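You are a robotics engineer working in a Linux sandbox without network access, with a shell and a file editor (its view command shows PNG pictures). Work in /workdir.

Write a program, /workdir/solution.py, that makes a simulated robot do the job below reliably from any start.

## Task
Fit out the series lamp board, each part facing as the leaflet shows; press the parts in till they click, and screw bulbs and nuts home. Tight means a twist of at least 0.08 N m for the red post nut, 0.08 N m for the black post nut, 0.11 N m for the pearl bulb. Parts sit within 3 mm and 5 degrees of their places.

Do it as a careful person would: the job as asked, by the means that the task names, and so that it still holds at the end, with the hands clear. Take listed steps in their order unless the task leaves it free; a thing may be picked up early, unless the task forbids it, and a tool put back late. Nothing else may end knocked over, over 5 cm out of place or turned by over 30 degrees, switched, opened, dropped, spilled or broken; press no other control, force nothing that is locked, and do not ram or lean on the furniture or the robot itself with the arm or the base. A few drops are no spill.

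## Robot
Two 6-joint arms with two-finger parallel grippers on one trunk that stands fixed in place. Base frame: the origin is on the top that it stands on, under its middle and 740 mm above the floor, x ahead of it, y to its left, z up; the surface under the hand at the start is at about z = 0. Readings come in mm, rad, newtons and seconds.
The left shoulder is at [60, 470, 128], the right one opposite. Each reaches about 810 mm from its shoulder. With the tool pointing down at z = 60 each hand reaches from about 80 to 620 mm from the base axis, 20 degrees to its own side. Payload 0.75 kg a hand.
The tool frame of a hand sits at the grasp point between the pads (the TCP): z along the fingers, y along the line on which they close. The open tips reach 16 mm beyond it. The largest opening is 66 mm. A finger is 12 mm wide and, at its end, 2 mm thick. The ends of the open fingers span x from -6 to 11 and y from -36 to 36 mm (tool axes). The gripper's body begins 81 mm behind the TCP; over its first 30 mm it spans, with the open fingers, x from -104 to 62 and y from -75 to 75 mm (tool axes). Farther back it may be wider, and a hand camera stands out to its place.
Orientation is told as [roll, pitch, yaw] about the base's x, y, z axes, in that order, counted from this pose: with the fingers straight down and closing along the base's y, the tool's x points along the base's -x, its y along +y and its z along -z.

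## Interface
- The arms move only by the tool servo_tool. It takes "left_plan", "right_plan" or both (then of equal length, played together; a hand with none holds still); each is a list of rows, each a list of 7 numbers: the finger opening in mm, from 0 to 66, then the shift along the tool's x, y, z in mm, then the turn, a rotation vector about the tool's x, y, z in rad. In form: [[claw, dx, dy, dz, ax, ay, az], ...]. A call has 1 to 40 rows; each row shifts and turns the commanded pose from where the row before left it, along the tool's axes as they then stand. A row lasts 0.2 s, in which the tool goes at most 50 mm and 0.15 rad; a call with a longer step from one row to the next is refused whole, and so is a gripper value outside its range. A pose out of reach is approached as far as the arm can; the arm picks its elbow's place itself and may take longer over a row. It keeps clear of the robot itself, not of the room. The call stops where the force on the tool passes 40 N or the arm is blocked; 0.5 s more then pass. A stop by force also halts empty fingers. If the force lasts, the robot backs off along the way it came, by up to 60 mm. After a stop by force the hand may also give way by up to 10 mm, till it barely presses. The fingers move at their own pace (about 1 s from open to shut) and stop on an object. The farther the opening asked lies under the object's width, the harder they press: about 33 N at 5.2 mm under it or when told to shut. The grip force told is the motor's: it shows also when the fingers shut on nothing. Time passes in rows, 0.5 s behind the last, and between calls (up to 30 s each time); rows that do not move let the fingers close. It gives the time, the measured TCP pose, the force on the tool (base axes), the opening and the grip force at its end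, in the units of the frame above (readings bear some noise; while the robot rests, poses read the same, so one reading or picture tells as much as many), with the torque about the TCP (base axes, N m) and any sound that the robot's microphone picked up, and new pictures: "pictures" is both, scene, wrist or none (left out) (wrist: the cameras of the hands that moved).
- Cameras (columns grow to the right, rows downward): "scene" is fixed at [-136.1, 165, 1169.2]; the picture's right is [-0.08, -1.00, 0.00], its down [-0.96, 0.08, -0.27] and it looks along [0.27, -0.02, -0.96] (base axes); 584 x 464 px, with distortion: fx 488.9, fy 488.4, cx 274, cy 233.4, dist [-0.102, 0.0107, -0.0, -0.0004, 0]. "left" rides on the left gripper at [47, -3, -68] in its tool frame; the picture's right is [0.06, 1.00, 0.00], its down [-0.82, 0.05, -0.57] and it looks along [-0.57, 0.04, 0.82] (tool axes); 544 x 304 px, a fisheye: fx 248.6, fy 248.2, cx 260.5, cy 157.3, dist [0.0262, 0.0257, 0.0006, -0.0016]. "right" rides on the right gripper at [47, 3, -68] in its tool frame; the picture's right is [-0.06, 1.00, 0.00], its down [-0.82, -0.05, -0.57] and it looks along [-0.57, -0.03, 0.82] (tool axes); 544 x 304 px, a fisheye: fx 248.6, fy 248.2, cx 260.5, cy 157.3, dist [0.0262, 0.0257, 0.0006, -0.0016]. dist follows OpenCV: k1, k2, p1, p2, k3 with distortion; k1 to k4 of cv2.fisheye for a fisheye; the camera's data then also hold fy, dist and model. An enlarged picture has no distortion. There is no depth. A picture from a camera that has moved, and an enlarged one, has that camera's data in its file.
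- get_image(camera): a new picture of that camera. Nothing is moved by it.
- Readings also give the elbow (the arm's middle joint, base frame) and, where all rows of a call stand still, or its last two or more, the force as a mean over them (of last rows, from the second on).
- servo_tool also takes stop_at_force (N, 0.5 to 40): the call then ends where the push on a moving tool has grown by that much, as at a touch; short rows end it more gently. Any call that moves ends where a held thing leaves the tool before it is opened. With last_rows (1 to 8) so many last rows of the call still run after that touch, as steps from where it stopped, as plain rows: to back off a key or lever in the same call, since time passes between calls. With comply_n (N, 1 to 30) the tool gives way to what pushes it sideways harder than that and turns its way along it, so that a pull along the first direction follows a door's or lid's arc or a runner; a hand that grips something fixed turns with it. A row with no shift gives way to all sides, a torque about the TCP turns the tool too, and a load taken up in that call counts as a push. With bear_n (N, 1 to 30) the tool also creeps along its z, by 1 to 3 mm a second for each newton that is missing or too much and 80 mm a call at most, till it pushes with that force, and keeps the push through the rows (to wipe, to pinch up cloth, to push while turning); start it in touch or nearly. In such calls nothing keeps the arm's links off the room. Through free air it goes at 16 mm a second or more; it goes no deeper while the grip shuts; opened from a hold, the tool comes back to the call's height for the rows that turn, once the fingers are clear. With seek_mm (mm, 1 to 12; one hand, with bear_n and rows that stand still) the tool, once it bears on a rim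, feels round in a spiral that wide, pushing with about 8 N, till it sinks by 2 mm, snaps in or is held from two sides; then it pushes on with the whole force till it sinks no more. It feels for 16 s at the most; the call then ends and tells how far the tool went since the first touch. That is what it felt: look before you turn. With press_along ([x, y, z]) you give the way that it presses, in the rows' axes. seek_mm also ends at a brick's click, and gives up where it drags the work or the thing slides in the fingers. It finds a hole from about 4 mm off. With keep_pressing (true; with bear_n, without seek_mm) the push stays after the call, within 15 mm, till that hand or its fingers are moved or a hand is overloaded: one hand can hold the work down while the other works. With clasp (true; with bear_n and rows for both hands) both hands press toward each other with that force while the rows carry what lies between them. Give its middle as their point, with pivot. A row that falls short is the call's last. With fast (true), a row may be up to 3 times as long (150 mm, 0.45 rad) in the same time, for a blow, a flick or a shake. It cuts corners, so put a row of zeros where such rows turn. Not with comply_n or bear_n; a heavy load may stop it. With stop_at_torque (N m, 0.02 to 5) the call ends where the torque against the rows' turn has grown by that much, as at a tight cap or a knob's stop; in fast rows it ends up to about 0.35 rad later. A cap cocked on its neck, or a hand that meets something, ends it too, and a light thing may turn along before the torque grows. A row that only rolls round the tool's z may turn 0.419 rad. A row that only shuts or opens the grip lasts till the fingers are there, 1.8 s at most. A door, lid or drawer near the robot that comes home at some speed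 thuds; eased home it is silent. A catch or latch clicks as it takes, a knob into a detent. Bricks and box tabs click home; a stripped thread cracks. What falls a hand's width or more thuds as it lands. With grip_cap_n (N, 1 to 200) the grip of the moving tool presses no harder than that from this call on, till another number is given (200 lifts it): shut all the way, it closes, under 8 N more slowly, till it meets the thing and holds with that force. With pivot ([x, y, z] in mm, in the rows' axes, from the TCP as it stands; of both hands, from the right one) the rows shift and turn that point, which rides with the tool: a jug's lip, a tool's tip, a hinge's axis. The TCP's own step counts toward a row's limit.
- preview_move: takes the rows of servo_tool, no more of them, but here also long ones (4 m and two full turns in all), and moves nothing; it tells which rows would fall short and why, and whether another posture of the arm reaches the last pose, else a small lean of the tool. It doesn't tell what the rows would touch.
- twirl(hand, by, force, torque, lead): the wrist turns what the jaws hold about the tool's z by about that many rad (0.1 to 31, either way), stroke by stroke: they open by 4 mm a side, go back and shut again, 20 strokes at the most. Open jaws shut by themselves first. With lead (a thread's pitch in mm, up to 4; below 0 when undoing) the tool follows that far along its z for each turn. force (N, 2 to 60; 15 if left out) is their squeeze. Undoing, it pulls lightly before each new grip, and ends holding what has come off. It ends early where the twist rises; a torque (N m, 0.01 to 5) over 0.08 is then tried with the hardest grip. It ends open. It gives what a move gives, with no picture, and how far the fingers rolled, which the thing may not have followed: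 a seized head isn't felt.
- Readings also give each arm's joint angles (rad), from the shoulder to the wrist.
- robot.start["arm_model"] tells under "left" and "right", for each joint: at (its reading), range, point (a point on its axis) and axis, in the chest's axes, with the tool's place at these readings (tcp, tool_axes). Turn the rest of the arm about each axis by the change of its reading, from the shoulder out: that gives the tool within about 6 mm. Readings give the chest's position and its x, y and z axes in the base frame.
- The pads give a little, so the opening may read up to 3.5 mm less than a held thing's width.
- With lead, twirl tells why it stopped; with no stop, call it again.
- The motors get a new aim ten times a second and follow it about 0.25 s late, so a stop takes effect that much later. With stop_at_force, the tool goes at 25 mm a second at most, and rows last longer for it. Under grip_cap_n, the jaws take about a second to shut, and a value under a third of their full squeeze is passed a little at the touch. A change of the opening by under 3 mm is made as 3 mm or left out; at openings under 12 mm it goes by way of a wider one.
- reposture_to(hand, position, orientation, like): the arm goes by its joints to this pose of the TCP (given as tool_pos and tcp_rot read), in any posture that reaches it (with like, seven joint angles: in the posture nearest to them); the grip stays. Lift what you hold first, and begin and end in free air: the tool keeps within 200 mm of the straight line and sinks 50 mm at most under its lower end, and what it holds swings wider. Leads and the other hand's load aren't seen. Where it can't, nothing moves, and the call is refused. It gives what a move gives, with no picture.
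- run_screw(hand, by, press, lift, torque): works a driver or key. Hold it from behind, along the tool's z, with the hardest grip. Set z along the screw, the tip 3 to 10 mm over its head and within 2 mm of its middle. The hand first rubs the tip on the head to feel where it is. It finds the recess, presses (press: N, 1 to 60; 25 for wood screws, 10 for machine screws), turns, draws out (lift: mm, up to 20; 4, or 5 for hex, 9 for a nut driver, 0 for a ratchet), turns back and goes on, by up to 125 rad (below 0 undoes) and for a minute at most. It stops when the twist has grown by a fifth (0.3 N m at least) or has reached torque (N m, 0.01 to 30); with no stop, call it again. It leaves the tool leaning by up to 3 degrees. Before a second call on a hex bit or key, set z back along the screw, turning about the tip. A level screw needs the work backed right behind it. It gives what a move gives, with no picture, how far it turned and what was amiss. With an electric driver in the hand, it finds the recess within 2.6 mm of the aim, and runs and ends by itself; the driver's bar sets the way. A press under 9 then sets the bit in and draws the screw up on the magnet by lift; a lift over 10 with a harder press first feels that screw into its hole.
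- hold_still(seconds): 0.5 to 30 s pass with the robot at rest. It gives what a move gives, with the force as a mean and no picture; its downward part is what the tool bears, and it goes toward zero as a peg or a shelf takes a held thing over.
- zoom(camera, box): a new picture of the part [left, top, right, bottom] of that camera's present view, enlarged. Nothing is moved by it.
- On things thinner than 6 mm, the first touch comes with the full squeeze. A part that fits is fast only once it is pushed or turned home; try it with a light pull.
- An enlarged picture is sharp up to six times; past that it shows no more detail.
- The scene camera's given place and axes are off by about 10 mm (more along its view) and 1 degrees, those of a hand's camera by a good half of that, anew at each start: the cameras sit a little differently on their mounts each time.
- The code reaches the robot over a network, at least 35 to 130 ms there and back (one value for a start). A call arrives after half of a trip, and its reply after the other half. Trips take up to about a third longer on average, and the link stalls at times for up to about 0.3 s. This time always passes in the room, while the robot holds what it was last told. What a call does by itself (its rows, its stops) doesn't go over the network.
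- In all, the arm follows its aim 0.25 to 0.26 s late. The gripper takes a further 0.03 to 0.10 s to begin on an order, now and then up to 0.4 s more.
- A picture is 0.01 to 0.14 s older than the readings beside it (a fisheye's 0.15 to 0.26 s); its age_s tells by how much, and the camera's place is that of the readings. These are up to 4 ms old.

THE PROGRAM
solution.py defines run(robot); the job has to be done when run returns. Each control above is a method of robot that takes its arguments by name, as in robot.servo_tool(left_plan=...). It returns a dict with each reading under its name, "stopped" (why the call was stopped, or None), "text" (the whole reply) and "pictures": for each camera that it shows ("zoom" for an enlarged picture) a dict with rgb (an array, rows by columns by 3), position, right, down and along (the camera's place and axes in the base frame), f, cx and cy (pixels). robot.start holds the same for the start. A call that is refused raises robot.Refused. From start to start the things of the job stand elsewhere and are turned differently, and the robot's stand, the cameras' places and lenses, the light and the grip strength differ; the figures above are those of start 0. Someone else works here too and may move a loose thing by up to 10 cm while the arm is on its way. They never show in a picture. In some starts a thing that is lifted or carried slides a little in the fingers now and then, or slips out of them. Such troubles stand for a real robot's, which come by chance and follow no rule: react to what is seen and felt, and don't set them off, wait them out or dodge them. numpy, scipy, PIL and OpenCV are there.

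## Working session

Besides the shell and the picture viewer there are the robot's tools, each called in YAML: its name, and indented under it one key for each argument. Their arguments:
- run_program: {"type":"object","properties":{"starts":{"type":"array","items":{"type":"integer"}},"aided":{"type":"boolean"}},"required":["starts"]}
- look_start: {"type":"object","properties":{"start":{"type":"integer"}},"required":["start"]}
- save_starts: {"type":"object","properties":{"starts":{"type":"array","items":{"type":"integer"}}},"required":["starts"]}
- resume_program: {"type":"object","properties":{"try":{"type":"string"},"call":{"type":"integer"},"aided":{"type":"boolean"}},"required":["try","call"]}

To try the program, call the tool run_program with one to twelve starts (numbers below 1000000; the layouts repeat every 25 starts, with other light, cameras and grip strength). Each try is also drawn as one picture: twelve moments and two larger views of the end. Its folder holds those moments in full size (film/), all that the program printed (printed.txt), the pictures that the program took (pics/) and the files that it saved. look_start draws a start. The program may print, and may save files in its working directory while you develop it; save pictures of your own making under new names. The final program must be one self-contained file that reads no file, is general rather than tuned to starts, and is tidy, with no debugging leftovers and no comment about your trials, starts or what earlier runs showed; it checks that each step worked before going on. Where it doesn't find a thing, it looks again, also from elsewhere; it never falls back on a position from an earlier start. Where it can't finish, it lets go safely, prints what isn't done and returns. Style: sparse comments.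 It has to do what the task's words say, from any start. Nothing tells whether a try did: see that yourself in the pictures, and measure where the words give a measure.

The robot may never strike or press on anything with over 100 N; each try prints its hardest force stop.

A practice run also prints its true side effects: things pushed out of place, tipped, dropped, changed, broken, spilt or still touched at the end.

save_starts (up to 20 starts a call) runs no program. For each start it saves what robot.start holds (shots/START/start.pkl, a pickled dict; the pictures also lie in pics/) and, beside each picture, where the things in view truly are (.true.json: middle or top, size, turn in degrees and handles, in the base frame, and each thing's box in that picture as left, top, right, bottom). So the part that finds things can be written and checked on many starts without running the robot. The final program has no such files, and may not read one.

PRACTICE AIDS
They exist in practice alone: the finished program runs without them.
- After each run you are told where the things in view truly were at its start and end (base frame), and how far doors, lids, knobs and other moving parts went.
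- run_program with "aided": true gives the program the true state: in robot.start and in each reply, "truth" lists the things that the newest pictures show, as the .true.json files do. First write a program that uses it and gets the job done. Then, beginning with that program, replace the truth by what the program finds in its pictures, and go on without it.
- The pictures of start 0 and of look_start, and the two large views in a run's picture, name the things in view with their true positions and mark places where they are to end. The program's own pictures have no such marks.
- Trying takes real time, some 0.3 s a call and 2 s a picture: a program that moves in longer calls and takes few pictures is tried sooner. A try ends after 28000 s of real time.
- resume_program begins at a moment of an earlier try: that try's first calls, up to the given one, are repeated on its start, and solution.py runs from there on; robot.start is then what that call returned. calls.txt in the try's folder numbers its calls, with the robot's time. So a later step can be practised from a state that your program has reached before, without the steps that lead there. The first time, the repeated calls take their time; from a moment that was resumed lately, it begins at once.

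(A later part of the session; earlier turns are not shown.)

```bash
cd /workdir && wc -l src/*.py dev/*.py
```

```text
    78 src/a_head.py
   107 src/b_shapes.py
   241 src/c_view.py
   150 src/d_models.py
    39 src/e_kin.py
    68 src/f_calib.py
   262 src/g_arm.py
    67 src/h_room.py
   198 src/i_detect.py
   191 src/j_plan.py
   219 src/k_job.py
   345 src/l_work.py
    37 dev/base0.py
    43 dev/common.py
   103 dev/dims.py
    28 dev/e1.py
    10 dev/e10.py
    29 dev/e11.py
    28 dev/e12.py
    17 dev/e13.py
    32 dev/e14.py
    40 dev/e2.py
    34 dev/e3.py
    17 dev/e4.py
    31 dev/e5.py
    20 dev/e6.py
    31 dev/e7.py
    27 dev/e8.py
    25 dev/e9.py
    16 dev/env.py
    13 dev/held.py
    57 dev/hooks.py
    15 dev/lint.py
    12 dev/mont.py
    10 dev/raw.py
    18 dev/rect0.py
    11 dev/t1.py
    11 dev/t10.py
     8 dev/t11.py
    18 dev/t12.py
    16 dev/t13.py
    17 dev/t14.py
     5 dev/t15.py
    14 dev/t16.py
    27 dev/t17.py
     5 dev/t18.py
     8 dev/t19.py
    16 dev/t2.py
    25 dev/t20.py
    14 dev/t21.py
    20 dev/t22.py
    21 dev/t23.py
     8 dev/t24.py
    11 dev/t25.py
    20 dev/t26.py
    12 dev/t27.py
    12 dev/t28.py
    12 dev/t29.py
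     7 dev/t3.py
    17 dev/t4.py
    29 dev/t5.py
    11 dev/t6.py
    27 dev/t7.py
    16 dev/t8.py
    15 dev/t9.py
     5 dev/truth.py
  3096 total
```

```bash
cd /workdir && cat src/a_head.py src/g_arm.py
```

```text
"""Fits out the series lamp board, guided by edge models of its parts in the camera pictures."""
from functools import lru_cache

import cv2
import numpy as np
from scipy import ndimage
from scipy.spatial.transform import Rotation

# Lengths are in mm, angles in rad, poses are 4 x 4 matrices.

UP = np.array([0.0, 0.0, 1.0])
DOWN_AXES = np.diag([-1.0, 1.0, -1.0])


def pose(p=(0, 0, 0), rot=None):
    T = np.eye(4)
    T[:3, 3] = p
    if rot is not None:
        T[:3, :3] = rot
    return T


def turn(w):
    return cv2.Rodrigues(np.asarray(w, float))[0]


def rotvec(rot):
    return Rotation.from_matrix(rot[:3, :3]).as_rotvec()


def flat(x, y, yaw=0.0, z=0.0):
    return pose((x, y, z), turn((0, 0, yaw)))


def shift(x=0.0, y=0.0, z=0.0):
    return pose((x, y, z))


def twist(v):
    return pose(v[:3], turn(v[3:6]))


def untwist(T):
    return np.r_[T[:3, 3], rotvec(T)]


def inv(T):
    return pose(-T[:3, :3].T @ T[:3, 3], T[:3, :3].T)


def apply(T, points):
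    return np.asarray(points, float) @ T[:3, :3].T + T[:3, 3]


def unit(v):
    return v / np.maximum(np.linalg.norm(v, axis=-1, keepdims=True), 1e-12)


def norm(v):
    return float(np.linalg.norm(v))


def wrap(a, period=2 * np.pi):
    return (a + period / 2) % period - period / 2


def yaw_of(T):
    return float(np.arctan2(T[1, 0], T[0, 0]))


def levelled(T, z=None):
    return flat(*T[:2, 3], yaw_of(T), T[2, 3] if z is None else z)


def tilt_of(T):
    return float(np.arccos(np.clip(abs(T[2, 2]), 0, 1)))


# ---------------------------------------------------------------- moving an arm

TIP = np.array([0.0, 0.0, 16.0])
FULL_STRETCH = 602.0


class Setback(Exception):
    """A step didn't work and has to be begun anew."""


class Defeat(Exception):
    """A step can't be done."""


def upright(p, yaw):
    """The tool pointing down at p; at yaw 0 its camera is on the robot's side."""
    return pose(p, turn((0, 0, yaw)) @ DOWN_AXES)


def rolled_like(T, other):
    return T @ flat(0, 0, yaw_of(inv(T) @ other))


def between(A, B, t):
    return pose(A[:3, 3] + t * (B[:3, 3] - A[:3, 3]), A[:3, :3] @ turn(t * rotvec(inv(A) @ B)))


class Eye:
    """A camera whose place in the room is `self.camera`."""

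    def __init__(self, robot, name):
        self.robot, self.name = robot, name
        self.lens = View(robot.start["pictures"][name])

    def look(self, points=None, widest=150):
        """A new picture, enlarged round the given points of the room."""
        if points is None:
            reply = self.robot.get_image(camera=self.name)
        else:
            uv = self.lens.project(apply(inv(self.camera), points))
            lo, hi = np.maximum(uv.min(0), 0), np.minimum(uv.max(0), self.lens.size)
            half = float(np.clip((hi - lo).max() / 2, 45, widest))
            middle = np.clip((lo + hi) / 2, half, self.lens.size - half)
            reply = self.robot.zoom(camera=self.name, box=[int(v) for v in np.r_[middle - half, middle + half]])
        return View(next(iter(reply["pictures"].values())))

    def in_the_way(self):
        return []


class Arm(Eye):
    """Poses given to an arm are true ones. Its commands lead each joint by what friction and weight take."""

    def __init__(self, robot, side):
        super().__init__(robot, side)
        self.chain, self.clicked = Chain(side), False
        self.take(robot.start)
        self.calibration = Calibration(self.chain, inv(self.read) @ self.lens.told)
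        self.claw, self.aim, self.knows_fingers = 66.0, None, False
        self.sight_fingers(self.lens)

    def take(self, reply):
        self.reply = reply
        rot = Rotation.from_euler("xyz", reply[self.name + "_tcp_rot"]).as_matrix() @ DOWN_AXES
        self.read = pose(reply[self.name + "_tool_pos"], rot)
        self.q = self.chain.inverse(self.read)
        self.opening = reply[self.name + "_opening"]
        self.clicked |= any(sound in str(reply.get("heard")) for sound in ("snap", "click"))
        dbg_heard(reply)

    def rest_at(self, aim):
        self.aim, self.heading, self.bias, self.moved = aim, np.zeros(6), np.zeros(6), np.zeros(6, bool)

    def relax(self):
        """Commands the very pose that is read, so that the arm stops pushing."""
        position, orientation, like = (self.reply[self.name + key] for key in ("_tool_pos", "_tcp_rot", "_joint angles"))
        self.rest_at(self.read)
        try:
            self.take(self.robot.reposture_to(hand=self.name, position=position, orientation=orientation, like=like))
        except self.robot.Refused as refusal:
            dbg("      relax refused", refusal)

    @property
    def tool(self):
        return self.calibration.tool(self.q)

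    @property
    def camera(self):
        return self.tool @ self.calibration.mount()

    @property
    def shoulder(self):
        return apply(self.calibration.base(), self.chain.shoulder)

    def stretch(self, T):
        """The wrist's distance from the shoulder."""
        return norm(apply(T, -HAND * UP) - self.shoulder)

    def within_reach(self, T, limit=FULL_STRETCH):
        """T, leaning about the fingertips as far as the arm's length asks for."""
        tip = apply(T, TIP)
        axis = unit(np.cross(tip - self.shoulder, UP))
        for _ in range(6):
            excess = self.stretch(T) - limit
            if excess < 0.2:
                break
            T = pose(tip) @ pose(rot=turn(axis * min(excess / 190, 0.2))) @ pose(-tip) @ T
        return T

    def joints(self, T):
        return self.calibration.joints(self.within_reach(T))

    def friction(self, q):
        """How far each joint trails a command that moves on, and how far its load bends it."""
        load = gravity_torques(self.chain.frames(q))
        band = np.array([0.003, 0.0065 + 0.0019 * abs(load[0]), 0.0075, 0.003, 0.003, 0.003])
        return band, np.r_[0, 0.0028 * load[0], 0.0015 * load[1], 0, 0, 0]

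    def rows(self, start, poses, longest=(48.0, 0.145)):
        rows = []
        for goal in poses:
            step = untwist(inv(start) @ goal)
            n = int(max(norm(step[:3]) / longest[0], norm(step[3:]) / longest[1])) + 1
            way = [between(start, goal, i / n) for i in range(n + 1)]
            rows += [[self.claw] + untwist(inv(a) @ b).tolist() for a, b in zip(way, way[1:])]
            start = goal
        return rows

    def still(self, count):
        return [[self.claw, 0, 0, 0, 0, 0, 0]] * count

    def call(self, rows, **options):
        self.take(self.robot.servo_tool(**{self.name + "_plan": rows}, **options))
        return self.reply

    def follow(self, way, rest=1, takeup=1.0):
        """Goes through the joint angles in `way`, taking up each joint's slack where it turns round."""
        if self.aim is None:
            self.relax()
        start = at = self.q
        band, sag = self.friction(start)
        lead = self.chain.inverse(self.aim) - start + sag
        heading = np.where(self.moved, self.heading, np.clip((lead - self.bias) / band, -1, 1))
        bias, commands = lead - heading * band, []
        for q in way:
            pull = np.clip((q - at) / 0.002, -1, 1)
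            heading = heading + takeup * np.abs(pull) * (np.sign(pull) - heading)
            bias = bias * np.exp(-np.abs(q - at).max() / 0.3)
            band, sag = self.friction(q)
            commands.append(self.chain.forward(q + heading * band - sag + bias))
            at = q
        rows = self.rows(self.aim, commands) + self.still(rest)
        self.aim = commands[-1]
        for i in range(0, len(rows), 40):
            reply = self.call(rows[i:i + 40])
            if reply["stopped"] or "out of reach" in reply["text"]:
                dbg("      HALT", said(reply))
                self.relax()
                if reply["stopped"]:
                    raise Setback(reply["stopped"])
                return
        self.heading, self.bias, self.moved = heading, bias, np.abs(self.q - start) > 0.008
        track(self, start, way, heading, rest, len(rows))

    def line(self, T, step=30.0, start=None):
        start = self.tool if start is None else start
        d = untwist(inv(start) @ T)
        n = int(max(norm(d[:3]) / step, norm(d[3:]) / 0.12)) + 1
        return [self.joints(between(start, T, (i + 1) / n)) for i in range(n)]

    def move(self, T, step=30.0, rest=1):
        self.follow(self.line(T, step), rest)

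    def miss(self, T, point=TIP, askance=0.018):
        """How far the tool's `point` is from where it would be with the tool at T, and whether the tool is askew."""
        T, tool = self.within_reach(T), self.tool
        return apply(T, point) - apply(tool, point), norm(rotvec(inv(T) @ tool)) > askance

    def settle(self, T, tolerance, height, tries, *aim):
        """Nudges the tool to T; gives the miss."""
        for k in range(tries + 1):
            miss, askew = self.miss(T, *aim)
            if k == tries or (norm(miss[:2]) < tolerance and abs(miss[2]) < height and not askew):
                dbg("      settled", k, miss)
                return miss
            self.follow([self.joints(T if askew else shift(*miss) @ self.tool)], takeup=0.6)

    def lower(self, T, *aim):
        """Goes down to T in short steps, each mending the miss of the last, or till something bears the hand."""
        step, stuck = 2.8, 0
        miss, askew = self.miss(T, *aim)
        while miss[2] < -1.2 and stuck < 2:
            before, rest = miss[2], shift(z=max(-miss[2] - step, 0))
            self.follow([self.joints(rest @ (T if askew else shift(*miss) @ self.tool))], takeup=0.6)
            miss, askew = self.miss(T, *aim)
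            stuck = stuck + 1 if miss[2] - before < 0.7 else 0
            dbg("        lower", miss, askew)

    def can_go(self, *poses):
        """Asks the robot whether the arm gets through these poses without meeting itself."""
        if self.aim is None:
            self.relax()
        q, way = self.chain.inverse(self.aim), []
        for T in poses:
            goal = self.joints(T)
            n = int(np.abs(goal - q).max() / 0.6) + 1
            way += [self.chain.forward(q + (goal - q) * (i + 1) / n) for i in range(n)]
            q = goal
        try:
            reply = self.robot.preview_move(**{self.name + "_plan": self.rows(self.aim, way, (1000.0, 3.0))})
        except self.robot.Refused:
            return True
        dbg("      preview", reply["text"][:150])
        return "meet" not in reply["text"]

    def grip(self, opening):
        self.claw = float(np.clip(opening, 0, 66))
        self.call(self.still(1))

    def bear(self, force, rows=8, **options):
        """Presses straight down."""
        self.aim = None
        reply = self.call(self.still(rows), bear_n=force, press_along=(-self.tool[2, :3]).tolist(), **options)
        dbg("      bear", force, reply[self.name + "_force"], said(reply))

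    @property
    def roll(self):
        """The last joint's angle, clockwise as the hand looks."""
        return self.chain.sign * self.q[5]

    def spin(self, angle, step=0.41, T=None, lead=0.0, rest=0, **options):
        """Rolls the hand on a thread of pitch `lead`; with T, it first floats there amid the joints' slack."""
        rows, n = [], int(abs(angle) / step) + 1
        if T is not None:
            q = np.r_[self.joints(T)[:5], self.chain.inverse(self.aim)[5]]
            goal = self.chain.forward(q - self.friction(q)[1])
            rows = self.rows(self.aim, [goal])
            self.rest_at(goal)
        roll = np.array([0, 0, lead / (2 * np.pi), 0, 0, 1]) * angle
        reply = self.call(rows + [[self.claw] + (roll / n).tolist()] * n + self.still(rest), **options)
        self.rest_at(self.read if reply["stopped"] else self.aim @ twist(roll))
        return reply

    def sight_fingers(self, view):
        """Learns the camera's place on the hand from the fingers in a picture."""
        (fingers, T), = self.in_the_way()
        fit = max((find_pose(view, fingers, shift(z=depth) @ T, np.array([4] * 3 + [0.005] * 3), 28, about=TIP)
                   for depth in (0, -7, 7, -14, 14)), key=lambda fit: fit.score)
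        dbg("fingers", fit.score, deg(untwist(inv(T) @ fit.T)))
        if fit.score > 0.72:
            self.calibration.add(None, np.eye(4), fit, TIP, [0.3, 0.15, 0.3, 0.01, 0.005, 0.005])
            self.knows_fingers = True

    def look(self, points=None, widest=150):
        view = super().look(points, widest)
        self.q = self.chain.inverse(view.told @ inv(self.calibration.told_mount))
        return view

    def in_the_way(self):
        return [(Shape(finger_solids(self.opening), 0.7), inv(self.calibration.mount()))]
```

```bash
cd /workdir && cat src/l_work.py
```

```text
# ---------------------------------------------------------------- the job

class Load:
    """A part in a hand, with its pose H in the tool's axes."""

    def __init__(self, kind, route, H):
        self.kind, self.route, self.H = kind, route, H
        self.arm, self.grasp = route.arm, route.grasp
        self.width, self.tries = self.arm.opening, 0

    @property
    def T(self):
        return self.arm.tool @ self.H

    @property
    def points(self):
        return apply(self.H, self.kind.shape.points[::8])

    @property
    def aim(self):
        """The point of the tool that has to be placed, and the turn that may remain."""
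        return self.H[:3, 3], min(0.018, 1.2 / self.kind.size[0])

    @property
    def slid(self):
        off = self.grasp.T @ self.H
        return off[2, 3] < -3 or norm(off[:2, 3]) > 4 or tilt_of(off) > 0.07

    @property
    def lost(self):
        return self.arm.opening < self.width - max(5.0, 0.2 * self.width)


class Fitter(Scout):
    """Picks the parts up and fits them to the board."""

    # ---- choosing

    def choose(self, kind, place):
        """The part to take next for a place, and the way to carry it."""
        room = self.room
        for turned in (0.0, 0.9, -0.9):
            if not any(thing.kind is kind for thing in room.things):
                self.survey([kind], turned)
        left = sum((kind, spot) not in room.fitted for spot in kind.places)
        things = sorted((thing for thing in room.things if thing.kind is kind), key=lambda thing: -thing.quality)[:left]
        if not things:
            raise Defeat("it is nowhere to be seen")
        endings = room.endings(kind, place)
        offers = [(route.cost, thing, route) for thing in things for route in room.direct_routes(thing, endings)[:6]]
        if endings and min((offer[0] for offer in offers), default=np.inf) > endings[0].cost + 110:
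            for thing in things:
                relays = room.relay_routes(thing, endings)[:6]
                offers += [(route.cost + 60, thing, route) for route in relays]
                if relays:
                    break
        for _, thing, route in sorted(offers, key=lambda offer: offer[0]):
            T = thing.T @ route.grasp.T
            near_self = gap(apply(T, hand_points(route.grasp.opening)), room.own_blocks(), 32.0) < 32
            self.make_way(route.arm)
            if not near_self or route.arm.can_go(shift(z=90) @ T, T):
                dbg("  route", route.arm.name, "final" if route.final else route.goal[:2, 3], route.cost, "lean", route.grasp.lean,
                    "w", route.grasp.width, "d", route.grasp.depth, "at", thing.T[:2, 3], yaw_of(thing.T) * 57.3)
                return thing, route
        room.things = [thing for thing in room.things if thing.kind is not kind]
        raise Setback("there is no way to bring it to its place")

    # ---- picking up

    def recognise(self, arm, thing):
        """Looks from above whether a thing is still about where it was, and what stands round it."""
        view = arm.look(around(thing.middle, 40 + thing.kind.size.max() / 2))
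        seen = identify(view, arm.camera, levels(view, arm.camera), self.fixed_shapes(arm), [(thing.kind, thing.T)], 16)
        n = keep("part", view, kind=thing.kind.name, cam=arm.camera, P=thing.T, T=seen and seen.fit.T, op=arm.opening,
                 mount=arm.calibration.mount(), board=self.room.board, leaflet=self.room.leaflet)
        dbg("    part", n, *((seen.quality, seen.fit.score, deg(untwist(inv(thing.T) @ seen.T))) if seen else ()))
        if not (seen and seen.quality > 0.4 and abs(seen.T[2, 3]) < 10):
            self.room.things.remove(thing)
            self.note_things(arm, view)
            if self.lacking([thing.kind]):
                self.scan_by_hand(thing.T[:3, 3], height=400.0)
            raise Setback("it isn't where it was")
        thing.T, thing.quality = levelled(seen.T, 0.0), 1.0
        self.note_things(arm, view)
        return levelled(seen.T)

    def pick(self, thing, route):
        room, arm, grasp, kind = self.room, route.arm, route.grasp, thing.kind
        over = kind.size[2] - apply(grasp.T, TIP)[2]
        length = np.ptp(apply(inv(grasp.T), kind.corners)[:, 0])
        arm.claw = grasp.opening
        lookout = shift(z=over + 40 + 0.3 * length) @ thing.T @ grasp.T
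        self.travel(arm, lookout @ shift(x=max(0.0, length / 2 - 20)))
        P = self.recognise(arm, thing)
        if room.rate(arm, thing.T @ grasp.T, grasp.opening, room.blocks(thing), room.own_blocks(), least=1.0) == np.inf:
            raise Setback("it needs another grasp")
        arm.move(shift(z=over + 10) @ P @ grasp.T, rest=2)
        view = arm.look(apply(P, kind.corners * 1.15))
        spread = np.array([2, 2, 3, 0.005, 0.005, 0.04 if kind.period else 0.001])
        fit = find_pose(view, kind.shape, inv(arm.camera) @ P, spread, 0.04 * view.f[0], self.fixed_shapes(arm),
                        None if kind is BULB else "table", kind.middle)
        n = keep("near", view, kind=kind.name, cam=arm.camera, P=P, T=fit.T, op=arm.opening, mount=arm.calibration.mount())
        dbg("    near", n, fit.score, deg(untwist(inv(P) @ arm.camera @ fit.T)))
        if fit.score < 0.33:
            grasp.cost += 10
            raise Setback("it has been moved")
        P = levelled(arm.camera @ fit.T)
        arm.move(P @ grasp.T, 12.0)
        if norm(arm.settle(P @ grasp.T, 0.9, 1.2, 3)) > 5:
            grasp.cost += 25
            raise Setback("the hand doesn't get down to it")
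        H = inv(arm.tool) @ P
        arm.grip(0)
        dbg("    grip", arm.opening, grasp.width, arm.reply[arm.name + "_grasp_force"])
        if not -6 < arm.opening - grasp.width < 2.5:
            arm.grip(66 if arm.opening > grasp.width else grasp.opening)
            grasp.cost += 25
            raise Setback("the fingers didn't close on it squarely")
        H[1, 3] = 0.0
        room.things.remove(thing)
        self.load = Load(kind, route, H)

    # ---- carrying

    def carry(self, goal):
        """Takes the load to a pose; tells whether it can be seen how it lies in the fingers."""
        load = self.load
        load.tries += 1
        self.travel(load.arm, goal @ inv(load.H))
        return self.sight_load()

    def sight_load(self):
        load, arm, kind = self.load, self.load.arm, self.load.kind
        if load.lost:
            raise Setback("it has slipped out")
        view, mount = arm.look(apply(load.T, kind.corners * 1.25)), arm.calibration.mount()
        pinch, others, yaw = pose(TIP - 5 * UP), self.fixed_shapes(arm), 0.04 if kind.period else 0.001
        about, prior = (inv(load.H) @ pinch)[:3, 3], inv(mount) @ load.H
        fit = find_pose(view, kind.shape, prior, np.array([1.5, 1.5, 1.5, 0.007, 0.007, yaw]), 0.04 * view.f[0], others, None, about)
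        first = fit.score
        for k, (slide, tilt) in enumerate(((0, 0), (5, 0), (5, 0.17), (5, -0.17), (0, 0.17), (0, -0.17), (10, 0), (-10, 0))):
            if k == 0 or fit.score < 0.5:
                guess = inv(mount) @ pinch @ twist([0, 0, slide, 0, tilt, 0]) @ inv(pinch) @ load.H
                other = find_pose(view, kind.shape, guess, np.array([2.5, 2.5, 3, 0.04, 0.04, yaw]), 0.07 * view.f[0],
                                  others, None, about)
                fit = other if other.score > fit.score + 0.04 else fit
        n = keep("held", view, kind=kind.name, cam=arm.camera, H=load.H, T=fit.T, op=arm.opening, mount=mount,
                 board=self.room.board, fitted=[(k.name, p) for k, p in self.room.fitted])
        dbg("    held", n, first, fit.score, deg(untwist(inv(pinch) @ mount @ fit.T @ inv(load.H) @ pinch)))
        if fit.score > 0.3:
            load.H = mount @ fit.T
        return fit.score > 0.3

    def let_go(self):
        arm = self.load.arm
        arm.relax()
        arm.grip(self.load.width + 10)
        self.load = None
        arm.move(shift(z=30) @ arm.tool, 15.0)

    def put_down(self, goal):
        load, arm = self.load, self.load.arm
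        self.carry(shift(z=25) @ goal)
        arm.move(shift(z=6) @ goal @ inv(load.H), 10.0)
        arm.lower(shift(z=-8) @ goal @ inv(load.H), load.H[:3, 3])
        dbg("    down", load.T[:3, 3], tilt_of(load.T) * 57.3)
        self.room.things.append(Thing(load.kind, levelled(load.T, 0.0)))
        self.let_go()

    def put_aside(self):
        """Stands the load on the nearest free spot that suits the hand."""
        room, load, arm = self.room, self.load, self.load.arm
        blocks, own = room.blocks(), room.own_blocks()
        for spot in room.free_spots(Thing(load.kind, load.T), [arm])[:80]:
            goals = [flat(*spot, yaw_of(load.T) + yaw) for yaw in np.arange(12) * np.pi / 6]
            goals = [Q for Q in goals if gap(apply(Q, load.kind.shape.points[::6]), blocks + own, 15.0) >= 15]
            costs = [room.rate(arm, Q @ inv(load.H), min(66, round(load.width) + 10), blocks, own, -9, 8) for Q in goals]
            if min(costs, default=np.inf) < 40:
                return self.put_down(goals[np.argmin(costs)])
        raise Defeat("there is no room to put it down")

    # ---- fitting

    def local_board(self, arm):
        """The board's pose as this hand sees it from where it is."""
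        room = self.room
        fit, about = self.sight_board(arm, 16, [4, 4, 4, 0.015, 0.015, 0.02])
        if fit.score < (0.5 if self.load.tries == 1 else 0.33):
            self.follow_board()
            raise Setback("the board isn't where it was")
        seen = arm.camera @ fit.T
        drift = untwist(inv(room.board @ pose(about)) @ seen @ pose(about))
        if norm(drift[:2]) > 2.5 or abs(drift[5]) > 0.012:
            room.board = room.board @ pose(about) @ flat(*drift[[0, 1, 5]]) @ pose(-about)
        return seen

    def offer(self, place):
        """Brings the load just over its place; gives the place's pose as the hand sees it."""
        load, arm, kind = self.load, self.load.arm, self.load.kind
        cost, goal = self.room.rate_place(arm, kind, place, inv(load.grasp.T), load.grasp.width)
        if cost == np.inf:
            load.tries = np.inf
            raise Setback("this grasp doesn't suit its place any more")
        local = flat(*place, yaw_of(inv(self.room.board) @ goal))
        if not self.carry(self.room.board @ local @ shift(z=kind.entry + 18)):
            raise Setback("it can't be seen how it lies in the fingers")
        site = self.local_board(arm) @ local
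        T = site @ shift(z=kind.entry + kind.hover) @ inv(load.H)
        arm.move(shift(z=7) @ T, 8.0)
        arm.lower(T, *load.aim)
        arm.settle(T, 0.7, 2.5, 3, *load.aim)
        dbg("    offered", deg(untwist(inv(site) @ load.T)))
        return site

    def height_at(self, site):
        dbg("      at", deg(untwist(inv(site) @ self.load.T)))
        return (inv(site) @ self.load.T)[2, 3]

    def back_off(self, site, why):
        load = self.load
        load.arm.move(shift(z=load.kind.entry + 18 - self.height_at(site)) @ load.arm.tool, 8.0)
        raise Setback(why)

    def sink(self, site, force):
        """Lets the load down into its place, feeling round where it stands on the rim."""
        load, arm, kind = self.load, self.load.arm, self.load.kind
        arm.clicked = False
        arm.lower(site @ shift(z=kind.entry - 4.5) @ inv(load.H), *load.aim)
        for options in ({}, {"seek_mm": 3}):
            if self.height_at(site) > kind.entry - 2.5 and not arm.clicked:
                arm.bear(force, **options)
        if self.height_at(site) > kind.entry - 2.5 and not arm.clicked:
            self.back_off(site, "it doesn't go in")

    def review(self, site):
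        """Looks how the load stands in its place, and takes a square hold of it if it has slid."""
        load, arm = self.load, self.load.arm
        arm.relax()
        self.sight_load()
        seen = inv(site) @ load.T
        if self.height_at(site) > load.kind.entry - 2.5 or tilt_of(seen) > 0.2:
            self.back_off(site, "it doesn't go in")
        if load.slid:
            P = site @ flat(0, 0, yaw_of(seen) if load.kind.round else 0, seen[2, 3])
            arm.grip(load.grasp.width + 9)
            arm.move(P @ load.grasp.T, 5.0)
            arm.settle(P @ load.grasp.T, 1.0, 1.5, 3)
            load.H = inv(arm.tool) @ P
            arm.grip(0)
            dbg("      REGRIP", arm.opening)
            if load.lost:
                raise Setback("it has slipped out")

    def press(self, site):
        load, arm, kind = self.load, self.load.arm, self.load.kind
        self.sink(site, 8)
        for force in (24, 30):
            if not arm.clicked and (force > 24 or load.slid or kind.round):
                self.review(site)
                askew = yaw_of(inv(site) @ load.T)
                if kind.round and abs(askew) > 0.02:
                    arm.spin(askew, rest=1)
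            if not arm.clicked:
                arm.bear(force)
        self.height_at(site)
        if not arm.clicked:
            self.back_off(site, "it doesn't click")

    def screw(self, site):
        """Turns the load home in strokes, slowly toward the end of its thread."""
        load, arm, kind = self.load, self.load.arm, self.load.kind
        pitch, turns, tight = kind.thread
        self.sink(site, 5)
        if load.slid:
            self.review(site)
        arm.bear(5)
        arm.relax()
        bottom, T, trim = self.height_at(site), arm.tool, np.zeros(3)
        left, stalls = 2 * np.pi * turns, 0
        while left > -4 * np.pi and stalls < 4:
            start, quick = arm.roll, left > 1.9
            angle = min(2.85 - start, left - 1.5 if quick else 3.0)
            halted = load.lost
            if angle > 0.3 and not halted:
                reply = arm.spin(angle, 0.41 if quick else 0.1, shift(*trim) @ T, pitch, stop_at_torque=1.25 * tight)
                halted = bool(reply["stopped"])
                rolled = arm.roll - start
                left, bottom = left - rolled, max(bottom - pitch * rolled / (2 * np.pi), kind.seat)
                T = shift(z=-pitch * rolled / (2 * np.pi)) @ T
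                dbg("      turned", rolled, "left", left, (T - arm.tool)[:3, 3], arm.opening, said(reply))
                dbg_peek(self, arm, site)
            stalls += halted
            if halted and not load.lost and arm.roll < 2.6 and (left < 1.0 or stalls > 2) and self.snug(tight):
                return
            if halted or arm.roll > 2.4:
                T = site @ shift(z=bottom) @ load.grasp.T
                arm.grip(load.grasp.width + 9)
                arm.spin(-2.85 - arm.roll, T=shift(*trim) @ T)
                miss, _ = arm.miss(T)
                trim += 0.6 * np.clip(miss, -4, 4)
                dbg("      back", miss)
                arm.settle(rolled_like(T, arm.tool), 2.0, 2.5, 3, TIP, 0.06)
                dbg_peek(self, arm, site)
                arm.grip(0)
                dbg("      shut", arm.opening, arm.miss(T)[0])
        if load.lost:
            raise Setback("it has slipped out")
        self.let_go()
        raise Defeat("it doesn't get tight")

    def snug(self, tight):
        """Gives the load a last bit of a turn; tells whether it resists as a tight one does."""
        arm, twists = self.load.arm, []
        while len(twists) < 8 and np.mean(twists[-2:] or [0]) < tight + 0.13 and max(twists or [0]) < 0.3:
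            twists.append(arm.spin(0.04, rest=3)[arm.name + "_ft_torque"][2])
        dbg("      snug", twists)
        return max(np.mean(twists[-2:]), twists[-1] - 0.05) > tight + 0.06

    def advance(self, kind, place):
        """Takes the next step toward having a part of this kind in its place."""
        load = self.load
        if load is None:
            self.pick(*self.choose(kind, place))
        elif load.lost:
            dbg("  LOST at", load.T[:3, 3])
            self.load = None
        elif load.tries >= 3:
            load.grasp.cost += 25
            self.put_aside()
        elif not load.route.final:
            self.put_down(load.route.goal)
        else:
            (self.screw if kind.thread else self.press)(self.offer(place))
            self.room.add_fitted(kind, place)
            self.let_go()

    def fit_part(self, kind, place):
        for _ in range(24):
            try:
                self.advance(kind, place)
            except (Setback, self.robot.Refused) as setback:
                dbg("  SETBACK", setback)
            if (kind, place) in self.room.fitted:
                return
        raise Defeat("it fails again and again")
```

```bash
cd /workdir && cat src/k_job.py src/h_room.py
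```

```text
# ---------------------------------------------------------------- looking round

CELLS = np.stack(np.meshgrid(np.arange(-20, 601, 20.0), np.arange(-580, 581, 20.0), [0.0], indexing="ij"), -1)[:, :, 0]


def gaze(eye, target, yaw, mount):
    """The tool, turned by about `yaw`, with its camera at `eye` and the target in view beyond the fingertips."""
    R = upright(eye, yaw)[:3, :3]
    sight, wanted = R @ (-np.sin(0.3), 0, np.cos(0.3)), unit(np.asarray(target, float) - eye)
    axis = np.cross(sight, wanted)
    R = turn(unit(axis) * min(np.arctan2(norm(axis), sight @ wanted), 0.55)) @ R
    return pose(eye - R @ mount[:3, 3], R)


def bearing(v):
    return float(np.arctan2(v[1], v[0]))


def around(p, radius):
    return ring(2 * radius, p[2], p[0], p[1], 8)


class Scout:
    """Moves the arms about and keeps track of what stands where."""

    def __init__(self, robot):
        self.robot = robot
        self.scene = Eye(robot, "scene")
        self.scene.camera = self.scene.lens.told
        self.arms = [Arm(robot, "left"), Arm(robot, "right")]
        self.room = Room(self.arms)
        self.working = self.load = None

    # ---- getting about

    def cross(self, arm, goal, rest):
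        carried = self.load.points if self.load and self.load.arm is arm else None
        arm.follow(self.room.crossing(arm, goal, carried), rest)

    def park(self, arm):
        self.cross(arm, upright(arm.shoulder + (250, -30 * arm.chain.sign, 130), 0), 1)

    def make_way(self, arm):
        if self.working not in (None, arm):
            self.park(self.working)
        self.working = arm

    def travel(self, arm, goal):
        self.make_way(arm)
        self.cross(arm, goal, 2)

    # ---- the board

    def fixed_shapes(self, eye):
        """The board, the leaflet and the fingers in a camera's axes."""
        shapes = [(self.room.shape, self.room.board), (LEAFLET, self.room.leaflet)]
        return [(shape, inv(eye.camera) @ T) for shape, T in shapes if T is not None] + eye.in_the_way()

    def locate_board(self):
        """Finds the board and the leaflet; the room's axes are laid so that the board stands flat where it is seen."""
        view = self.scene.look()
        fit = find_board(view, self.scene.camera, self.room.shape)
        dbg("board by scene", fit.score)
        keep("scene", view)
        if fit.score > 0.35:
            seen = self.scene.camera @ fit.T
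            close = self.scene.look(apply(seen, rect(390, 230, TOP)))
            finer = fit_pose(close, self.room.shape, fit.T, np.array([30, 30, 20, 0.02, 0.02, 0.08]), 6,
                             inv(self.scene.camera) @ flat(*seen[:2, 3], yaw_of(seen)), about=(0, 0, TOP))
            dbg("finer", finer.score, deg(untwist(inv(fit.T) @ finer.T)))
            self.room.board = flat(*seen[:2, 3], yaw_of(seen))
            self.scene.camera = self.room.board @ inv(finer.T)
        plain, leaflet = find_leaflet(view, self.scene.camera)
        dbg("leaflet", plain, leaflet[:3, 3])
        self.room.leaflet = leaflet if plain > 0.45 else None

    def follow_board(self):
        """Looks from afar where the board has got to."""
        self.make_way(None)
        room, camera = self.room, self.scene.camera
        view = self.scene.look(around(room.board[:3, 3], 330))
        fit = find_board(view, camera, room.shape)
        seen = camera @ fit.T
        fit = fit_pose(view, room.shape, fit.T, np.array([30, 30, 0.5, 0.002, 0.002, 0.08]), 6,
                       inv(camera) @ levelled(seen, 0.0), about=(0, 0, TOP))
        dbg("    board anew", fit.score, deg(untwist(inv(room.board) @ camera @ fit.T)))
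        if fit.score > 0.35:
            room.board = levelled(camera @ fit.T, 0.0)

    def sight_board(self, arm, reach, spread):
        """The board's fit in a hand's picture, and the point of the board under the hand."""
        view, load = arm.look(), self.load
        if not (arm.knows_fingers or load):
            arm.sight_fingers(view)
        about = np.r_[np.clip(apply(inv(self.room.board), arm.tool[:3, 3])[:2], (-170, -90), (170, 90)), TOP]
        others = arm.in_the_way() + ([(load.kind.shape, inv(arm.camera) @ load.T)] if load else [])
        T = inv(arm.camera) @ self.room.board
        fit = find_pose(view, self.room.shape, T, np.array(spread), reach, others, about=about)
        n = keep("board", view, T=fit.T, cam=arm.camera, q=arm.q, side=arm.name, op=arm.opening, mount=arm.calibration.mount())
        dbg("    board", n, fit.score, fit.count, deg(untwist(inv(pose(about)) @ inv(T) @ fit.T @ pose(about))))
        return fit, about

    def note_board(self, arm, fit, about):
        arm.calibration.add(arm.q, self.room.board, fit, about, [0.25] * 3 + [0.0015] * 3)

    def calibrate(self, arm):
        """Learns the arm's errors from its fingers and from the board, seen in several postures."""
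        room, mount = self.room, arm.calibration.mount()
        centre = np.array([280.0, 0.0, TOP]) if room.board is None else apply(room.board, UP * TOP)
        way = unit((centre - arm.shoulder) * (1, 1, 0))
        self.travel(arm, gaze(arm.shoulder + 330 * way + 250 * UP, centre, bearing(way), mount))
        view = arm.look()
        if not arm.knows_fingers:
            arm.sight_fingers(view)
        fit = find_board(view, arm.camera, room.shape, arm.in_the_way())
        keep("first", view, T=fit.T, cam=arm.camera, q=arm.q, side=arm.name, op=arm.opening, mount=arm.calibration.mount())
        dbg("    first", fit.score, deg(untwist(inv(room.board) @ arm.camera @ fit.T)))
        if fit.score > 0.35:
            if room.board is None:
                seen = arm.camera @ fit.T
                room.board = flat(*seen[:2, 3], yaw_of(seen))
            self.note_board(arm, fit, UP * TOP)
        if room.board is None:
            return
        if room.leaflet is None:
            plain, leaflet = find_leaflet(view, arm.camera)
            room.leaflet = leaflet if plain > 0.35 else None
        centre = apply(room.board, UP * TOP)
        near = apply(room.board, np.r_[np.clip(apply(inv(room.board), arm.shoulder)[:2], (-130, -50), (130, 50)), TOP])
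        way, inward, side = unit((near - arm.shoulder) * (1, 1, 0)), bearing(centre - near), arm.chain.sign
        out = min(norm((near - arm.shoulder)[:2]), 480)
        far = unit((centre - arm.shoulder) * (1, 1, 0)) * min(norm((centre - arm.shoulder)[:2]), 540)
        for T in (upright(arm.shoulder + out * way + 15 * UP, inward - 1.2 * side),
                  upright(arm.shoulder + far + 15 * UP, bearing(far) - 1.9 * side),
                  upright(arm.shoulder + out * way + 35 * UP, inward + 1.0 * side),
                  gaze(arm.shoulder + 190 * way + 95 * UP, near, bearing(way), mount)):
            self.travel(arm, T)
            fit, about = self.sight_board(arm, 36, [10, 10, 10, 0.04, 0.04, 0.04])
            if fit.score > 0.42 and fit.count > 150:
                self.note_board(arm, fit, about)

    def get_bearings(self):
        for arm in self.arms:
            self.park(arm)
        self.locate_board()
        for arm in self.arms:
            self.calibrate(arm)

    # ---- the loose things

    def surplus(self, kind):
        """How many more of a kind are known than there have to be."""
        known = [thing.kind for thing in self.room.things] + [kind for kind, _ in self.room.fitted]
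        return known.count(kind) - max(len(kind.places), 1)

    def lacking(self, kinds):
        return [kind for kind in kinds if self.surplus(kind) < 0]

    def note_things(self, eye, view):
        """Notes the new things in a picture; of two sightings at one spot the better is kept."""
        room = self.room
        keep("scan", view, cam=eye.camera, eye=eye.name, board=room.board, leaflet=room.leaflet,
             op=getattr(eye, "opening", 0), mount=eye.calibration.mount() if eye is not self.scene else None)
        sure = [thing for thing in room.things if thing.quality > 0.68]
        for thing in find_things(view, eye.camera, self.fixed_shapes(eye), sure):
            dbg("    seen", eye.name, thing.kind.name, thing.quality, thing.T[:3, 3], yaw_of(thing.T) * 57.3)
            rivals = [other for other in room.things if norm((other.middle - thing.middle)[:2]) < 22]
            if thing.quality > 0.52 and room.is_table(thing.middle) and all(other.quality < thing.quality for other in rivals):
                room.things = [other for other in room.things if other not in rivals] + [thing]

    def scan(self, eye, spot, radius):
        """Looks round a spot of the table; gives the cells of the table that need no further look."""
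        view = eye.look(around((*spot[:2], 0), radius))
        self.note_things(eye, view)
        pixels = view.project(apply(inv(eye.camera), CELLS))
        clear = ~covered(view, self.fixed_shapes(eye))
        if eye is self.scene:
            level = levels(view, eye.camera)
            clear &= (np.abs(level - 0.98) < 0.2).all(2)
        clear = cv2.erode(clear.astype(np.uint8), np.ones((9, 9) if eye is self.scene else (41, 41)))
        u, v = np.moveaxis(np.clip(pixels, 0, view.size - 1).astype(int), -1, 0)
        return view.inside(pixels, 30) & (clear[v, u] > 0)

    def scan_by_hand(self, spot, turned=0.0, height=370.0):
        arm = min(self.arms, key=lambda arm: norm(arm.shoulder[:2] - spot[:2]) - 40 * (arm is self.working))
        out = (spot - arm.shoulder) * (1, 1, 0)
        eye = arm.shoulder * (1, 1, 0) + unit(out) * np.clip(norm(out) - 110, 190, 400)
        eye[0] = max(eye[0], np.sqrt(max(210 ** 2 - eye[1] ** 2, 0)))
        arm.claw = 66.0
        self.travel(arm, gaze(eye + height * UP, spot, bearing(out) + turned, arm.calibration.mount()))
        return self.scan(arm, spot, 0.5 * height)

    def survey(self, kinds, turned=0.0):
        """Searches the table for these kinds: from afar, then with a hand wherever the view was blocked.

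        With the hands `turned`, it's a second search: by hand alone, and trusting no kind of which too many are known.
        """
        self.make_way(None)
        if turned:
            self.room.things = [thing for thing in self.room.things if self.surplus(thing.kind) <= 0]
        cells = CELLS.reshape(-1, 3)
        unseen = np.min([block.distance(cells) for block in self.room.blocks() + self.room.own_blocks()], 0) > 12
        unseen &= np.min([np.linalg.norm(cells - arm.shoulder, axis=1) for arm in self.arms], 0) < 660
        unseen = unseen.reshape(CELLS.shape[:2])
        for x in (120, 460):
            for y in (-470, -160, 160, 470):
                if self.lacking(kinds) and not turned:
                    unseen &= ~self.scan(self.scene, (x, y), 200)
        for thing in self.room.things:
            unseen &= thing.block().distance(cells).reshape(unseen.shape) > 20
        for _ in range(20):
            dbg("  lacking", [k.name for k in self.lacking(kinds)], unseen.sum())
            if not (self.lacking(kinds) and unseen.any()):
                break
            crowd = ndimage.gaussian_filter(unseen.astype(float), 3.0, mode="constant") * unseen
            spot = cells[crowd.argmax()]
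            unseen &= ~self.scan_by_hand(spot, turned) & (np.linalg.norm(CELLS - spot, axis=2) > 45)


# ---------------------------------------------------------------- keeping clear

class Block:
    """An obstacle: a box of half sizes `half`, grown sideways by `radius`."""

    def __init__(self, T, half, radius=0.0):
        self.T, self.half, self.radius = T, np.array(half, float), radius
        self.extent = np.abs(T[:3, :3]) @ (self.half + [radius, radius, 0])

    def distance(self, points):
        d = np.abs((points - self.T[:3, 3]) @ self.T[:3, :3]) - self.half
        side = np.hypot(*np.maximum(d[:, :2], 0).T) + np.minimum(d[:, :2].max(1), 0) - self.radius
        return np.hypot(np.maximum(side, 0), np.maximum(d[:, 2], 0)) + np.minimum(np.maximum(side, d[:, 2]), 0)


def block_round(corners, T, round_):
    lo, hi = corners.min(0), corners.max(0)
    half = (hi - lo) / 2
    return Block(T @ pose(lo + half), half * UP, half[0]) if round_ else Block(T @ pose(lo + half), half)


def blocks_of(solids, T):
    return [block_round(s.rings.reshape(-1, 3), T, len(s.rings[0]) > 4) for s in solids if np.ptp(s.rings[..., 2]) > 1]


def post(p, radius, height):
    return Block(shift(p[0], p[1], height / 2), UP * height / 2, radius)


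def gap(points, blocks, enough=30.0):
    """The least distance between the points and the blocks, as far as it matters."""
    lo, hi = points.min(0), points.max(0)
    for block in blocks:
        centre = block.T[:3, 3]
        if (np.maximum(lo - centre, centre - hi) - block.extent).max() < enough:
            enough = min(enough, float(block.distance(points).min()))
    return enough


@lru_cache
def hand_points(opening):
    """Points on the hand's surface, in the tool's axes."""
    points = []
    for back in (0, 5, 10, 16, 23, 31, 40, 50, 62, 78, 97):
        for x in np.linspace(-1, 1, 3 + back // 30) * (6 + 0.28 * back) + 2.5:
            for y in (0.1 * back, 2 + 0.445 * back):
                points += [(x, s * (opening / 2 + y), 16 - back) for s in (1, -1)]
    rim = [(62, 0), (62, 25), (30, 45), (25, 75), (0, 75), (-25, 75), (-35, 35), (-70, 25), (-104, 20), (-104, 0)]
    points += [(x, s * y, z) for x, y in rim for s in (1, -1) for z in (-81, -111, -150)]
    points += [(47, 0, -55), (65, 0, -62), (0, 0, -81), (-50, 0, -81)]
    return np.r_[np.array(points, float), ring(100, -190, n=8), ring(100, -240, n=8)]


class Thing:
    """A loose thing as it was last seen."""

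    def __init__(self, kind, T, quality=1.0, fit=None):
        self.kind, self.T, self.quality, self.fit = kind, T, quality, fit

    @property
    def middle(self):
        return apply(self.T, self.kind.middle)

    def block(self):
        return block_round(self.kind.corners, self.T, self.kind.round)
```

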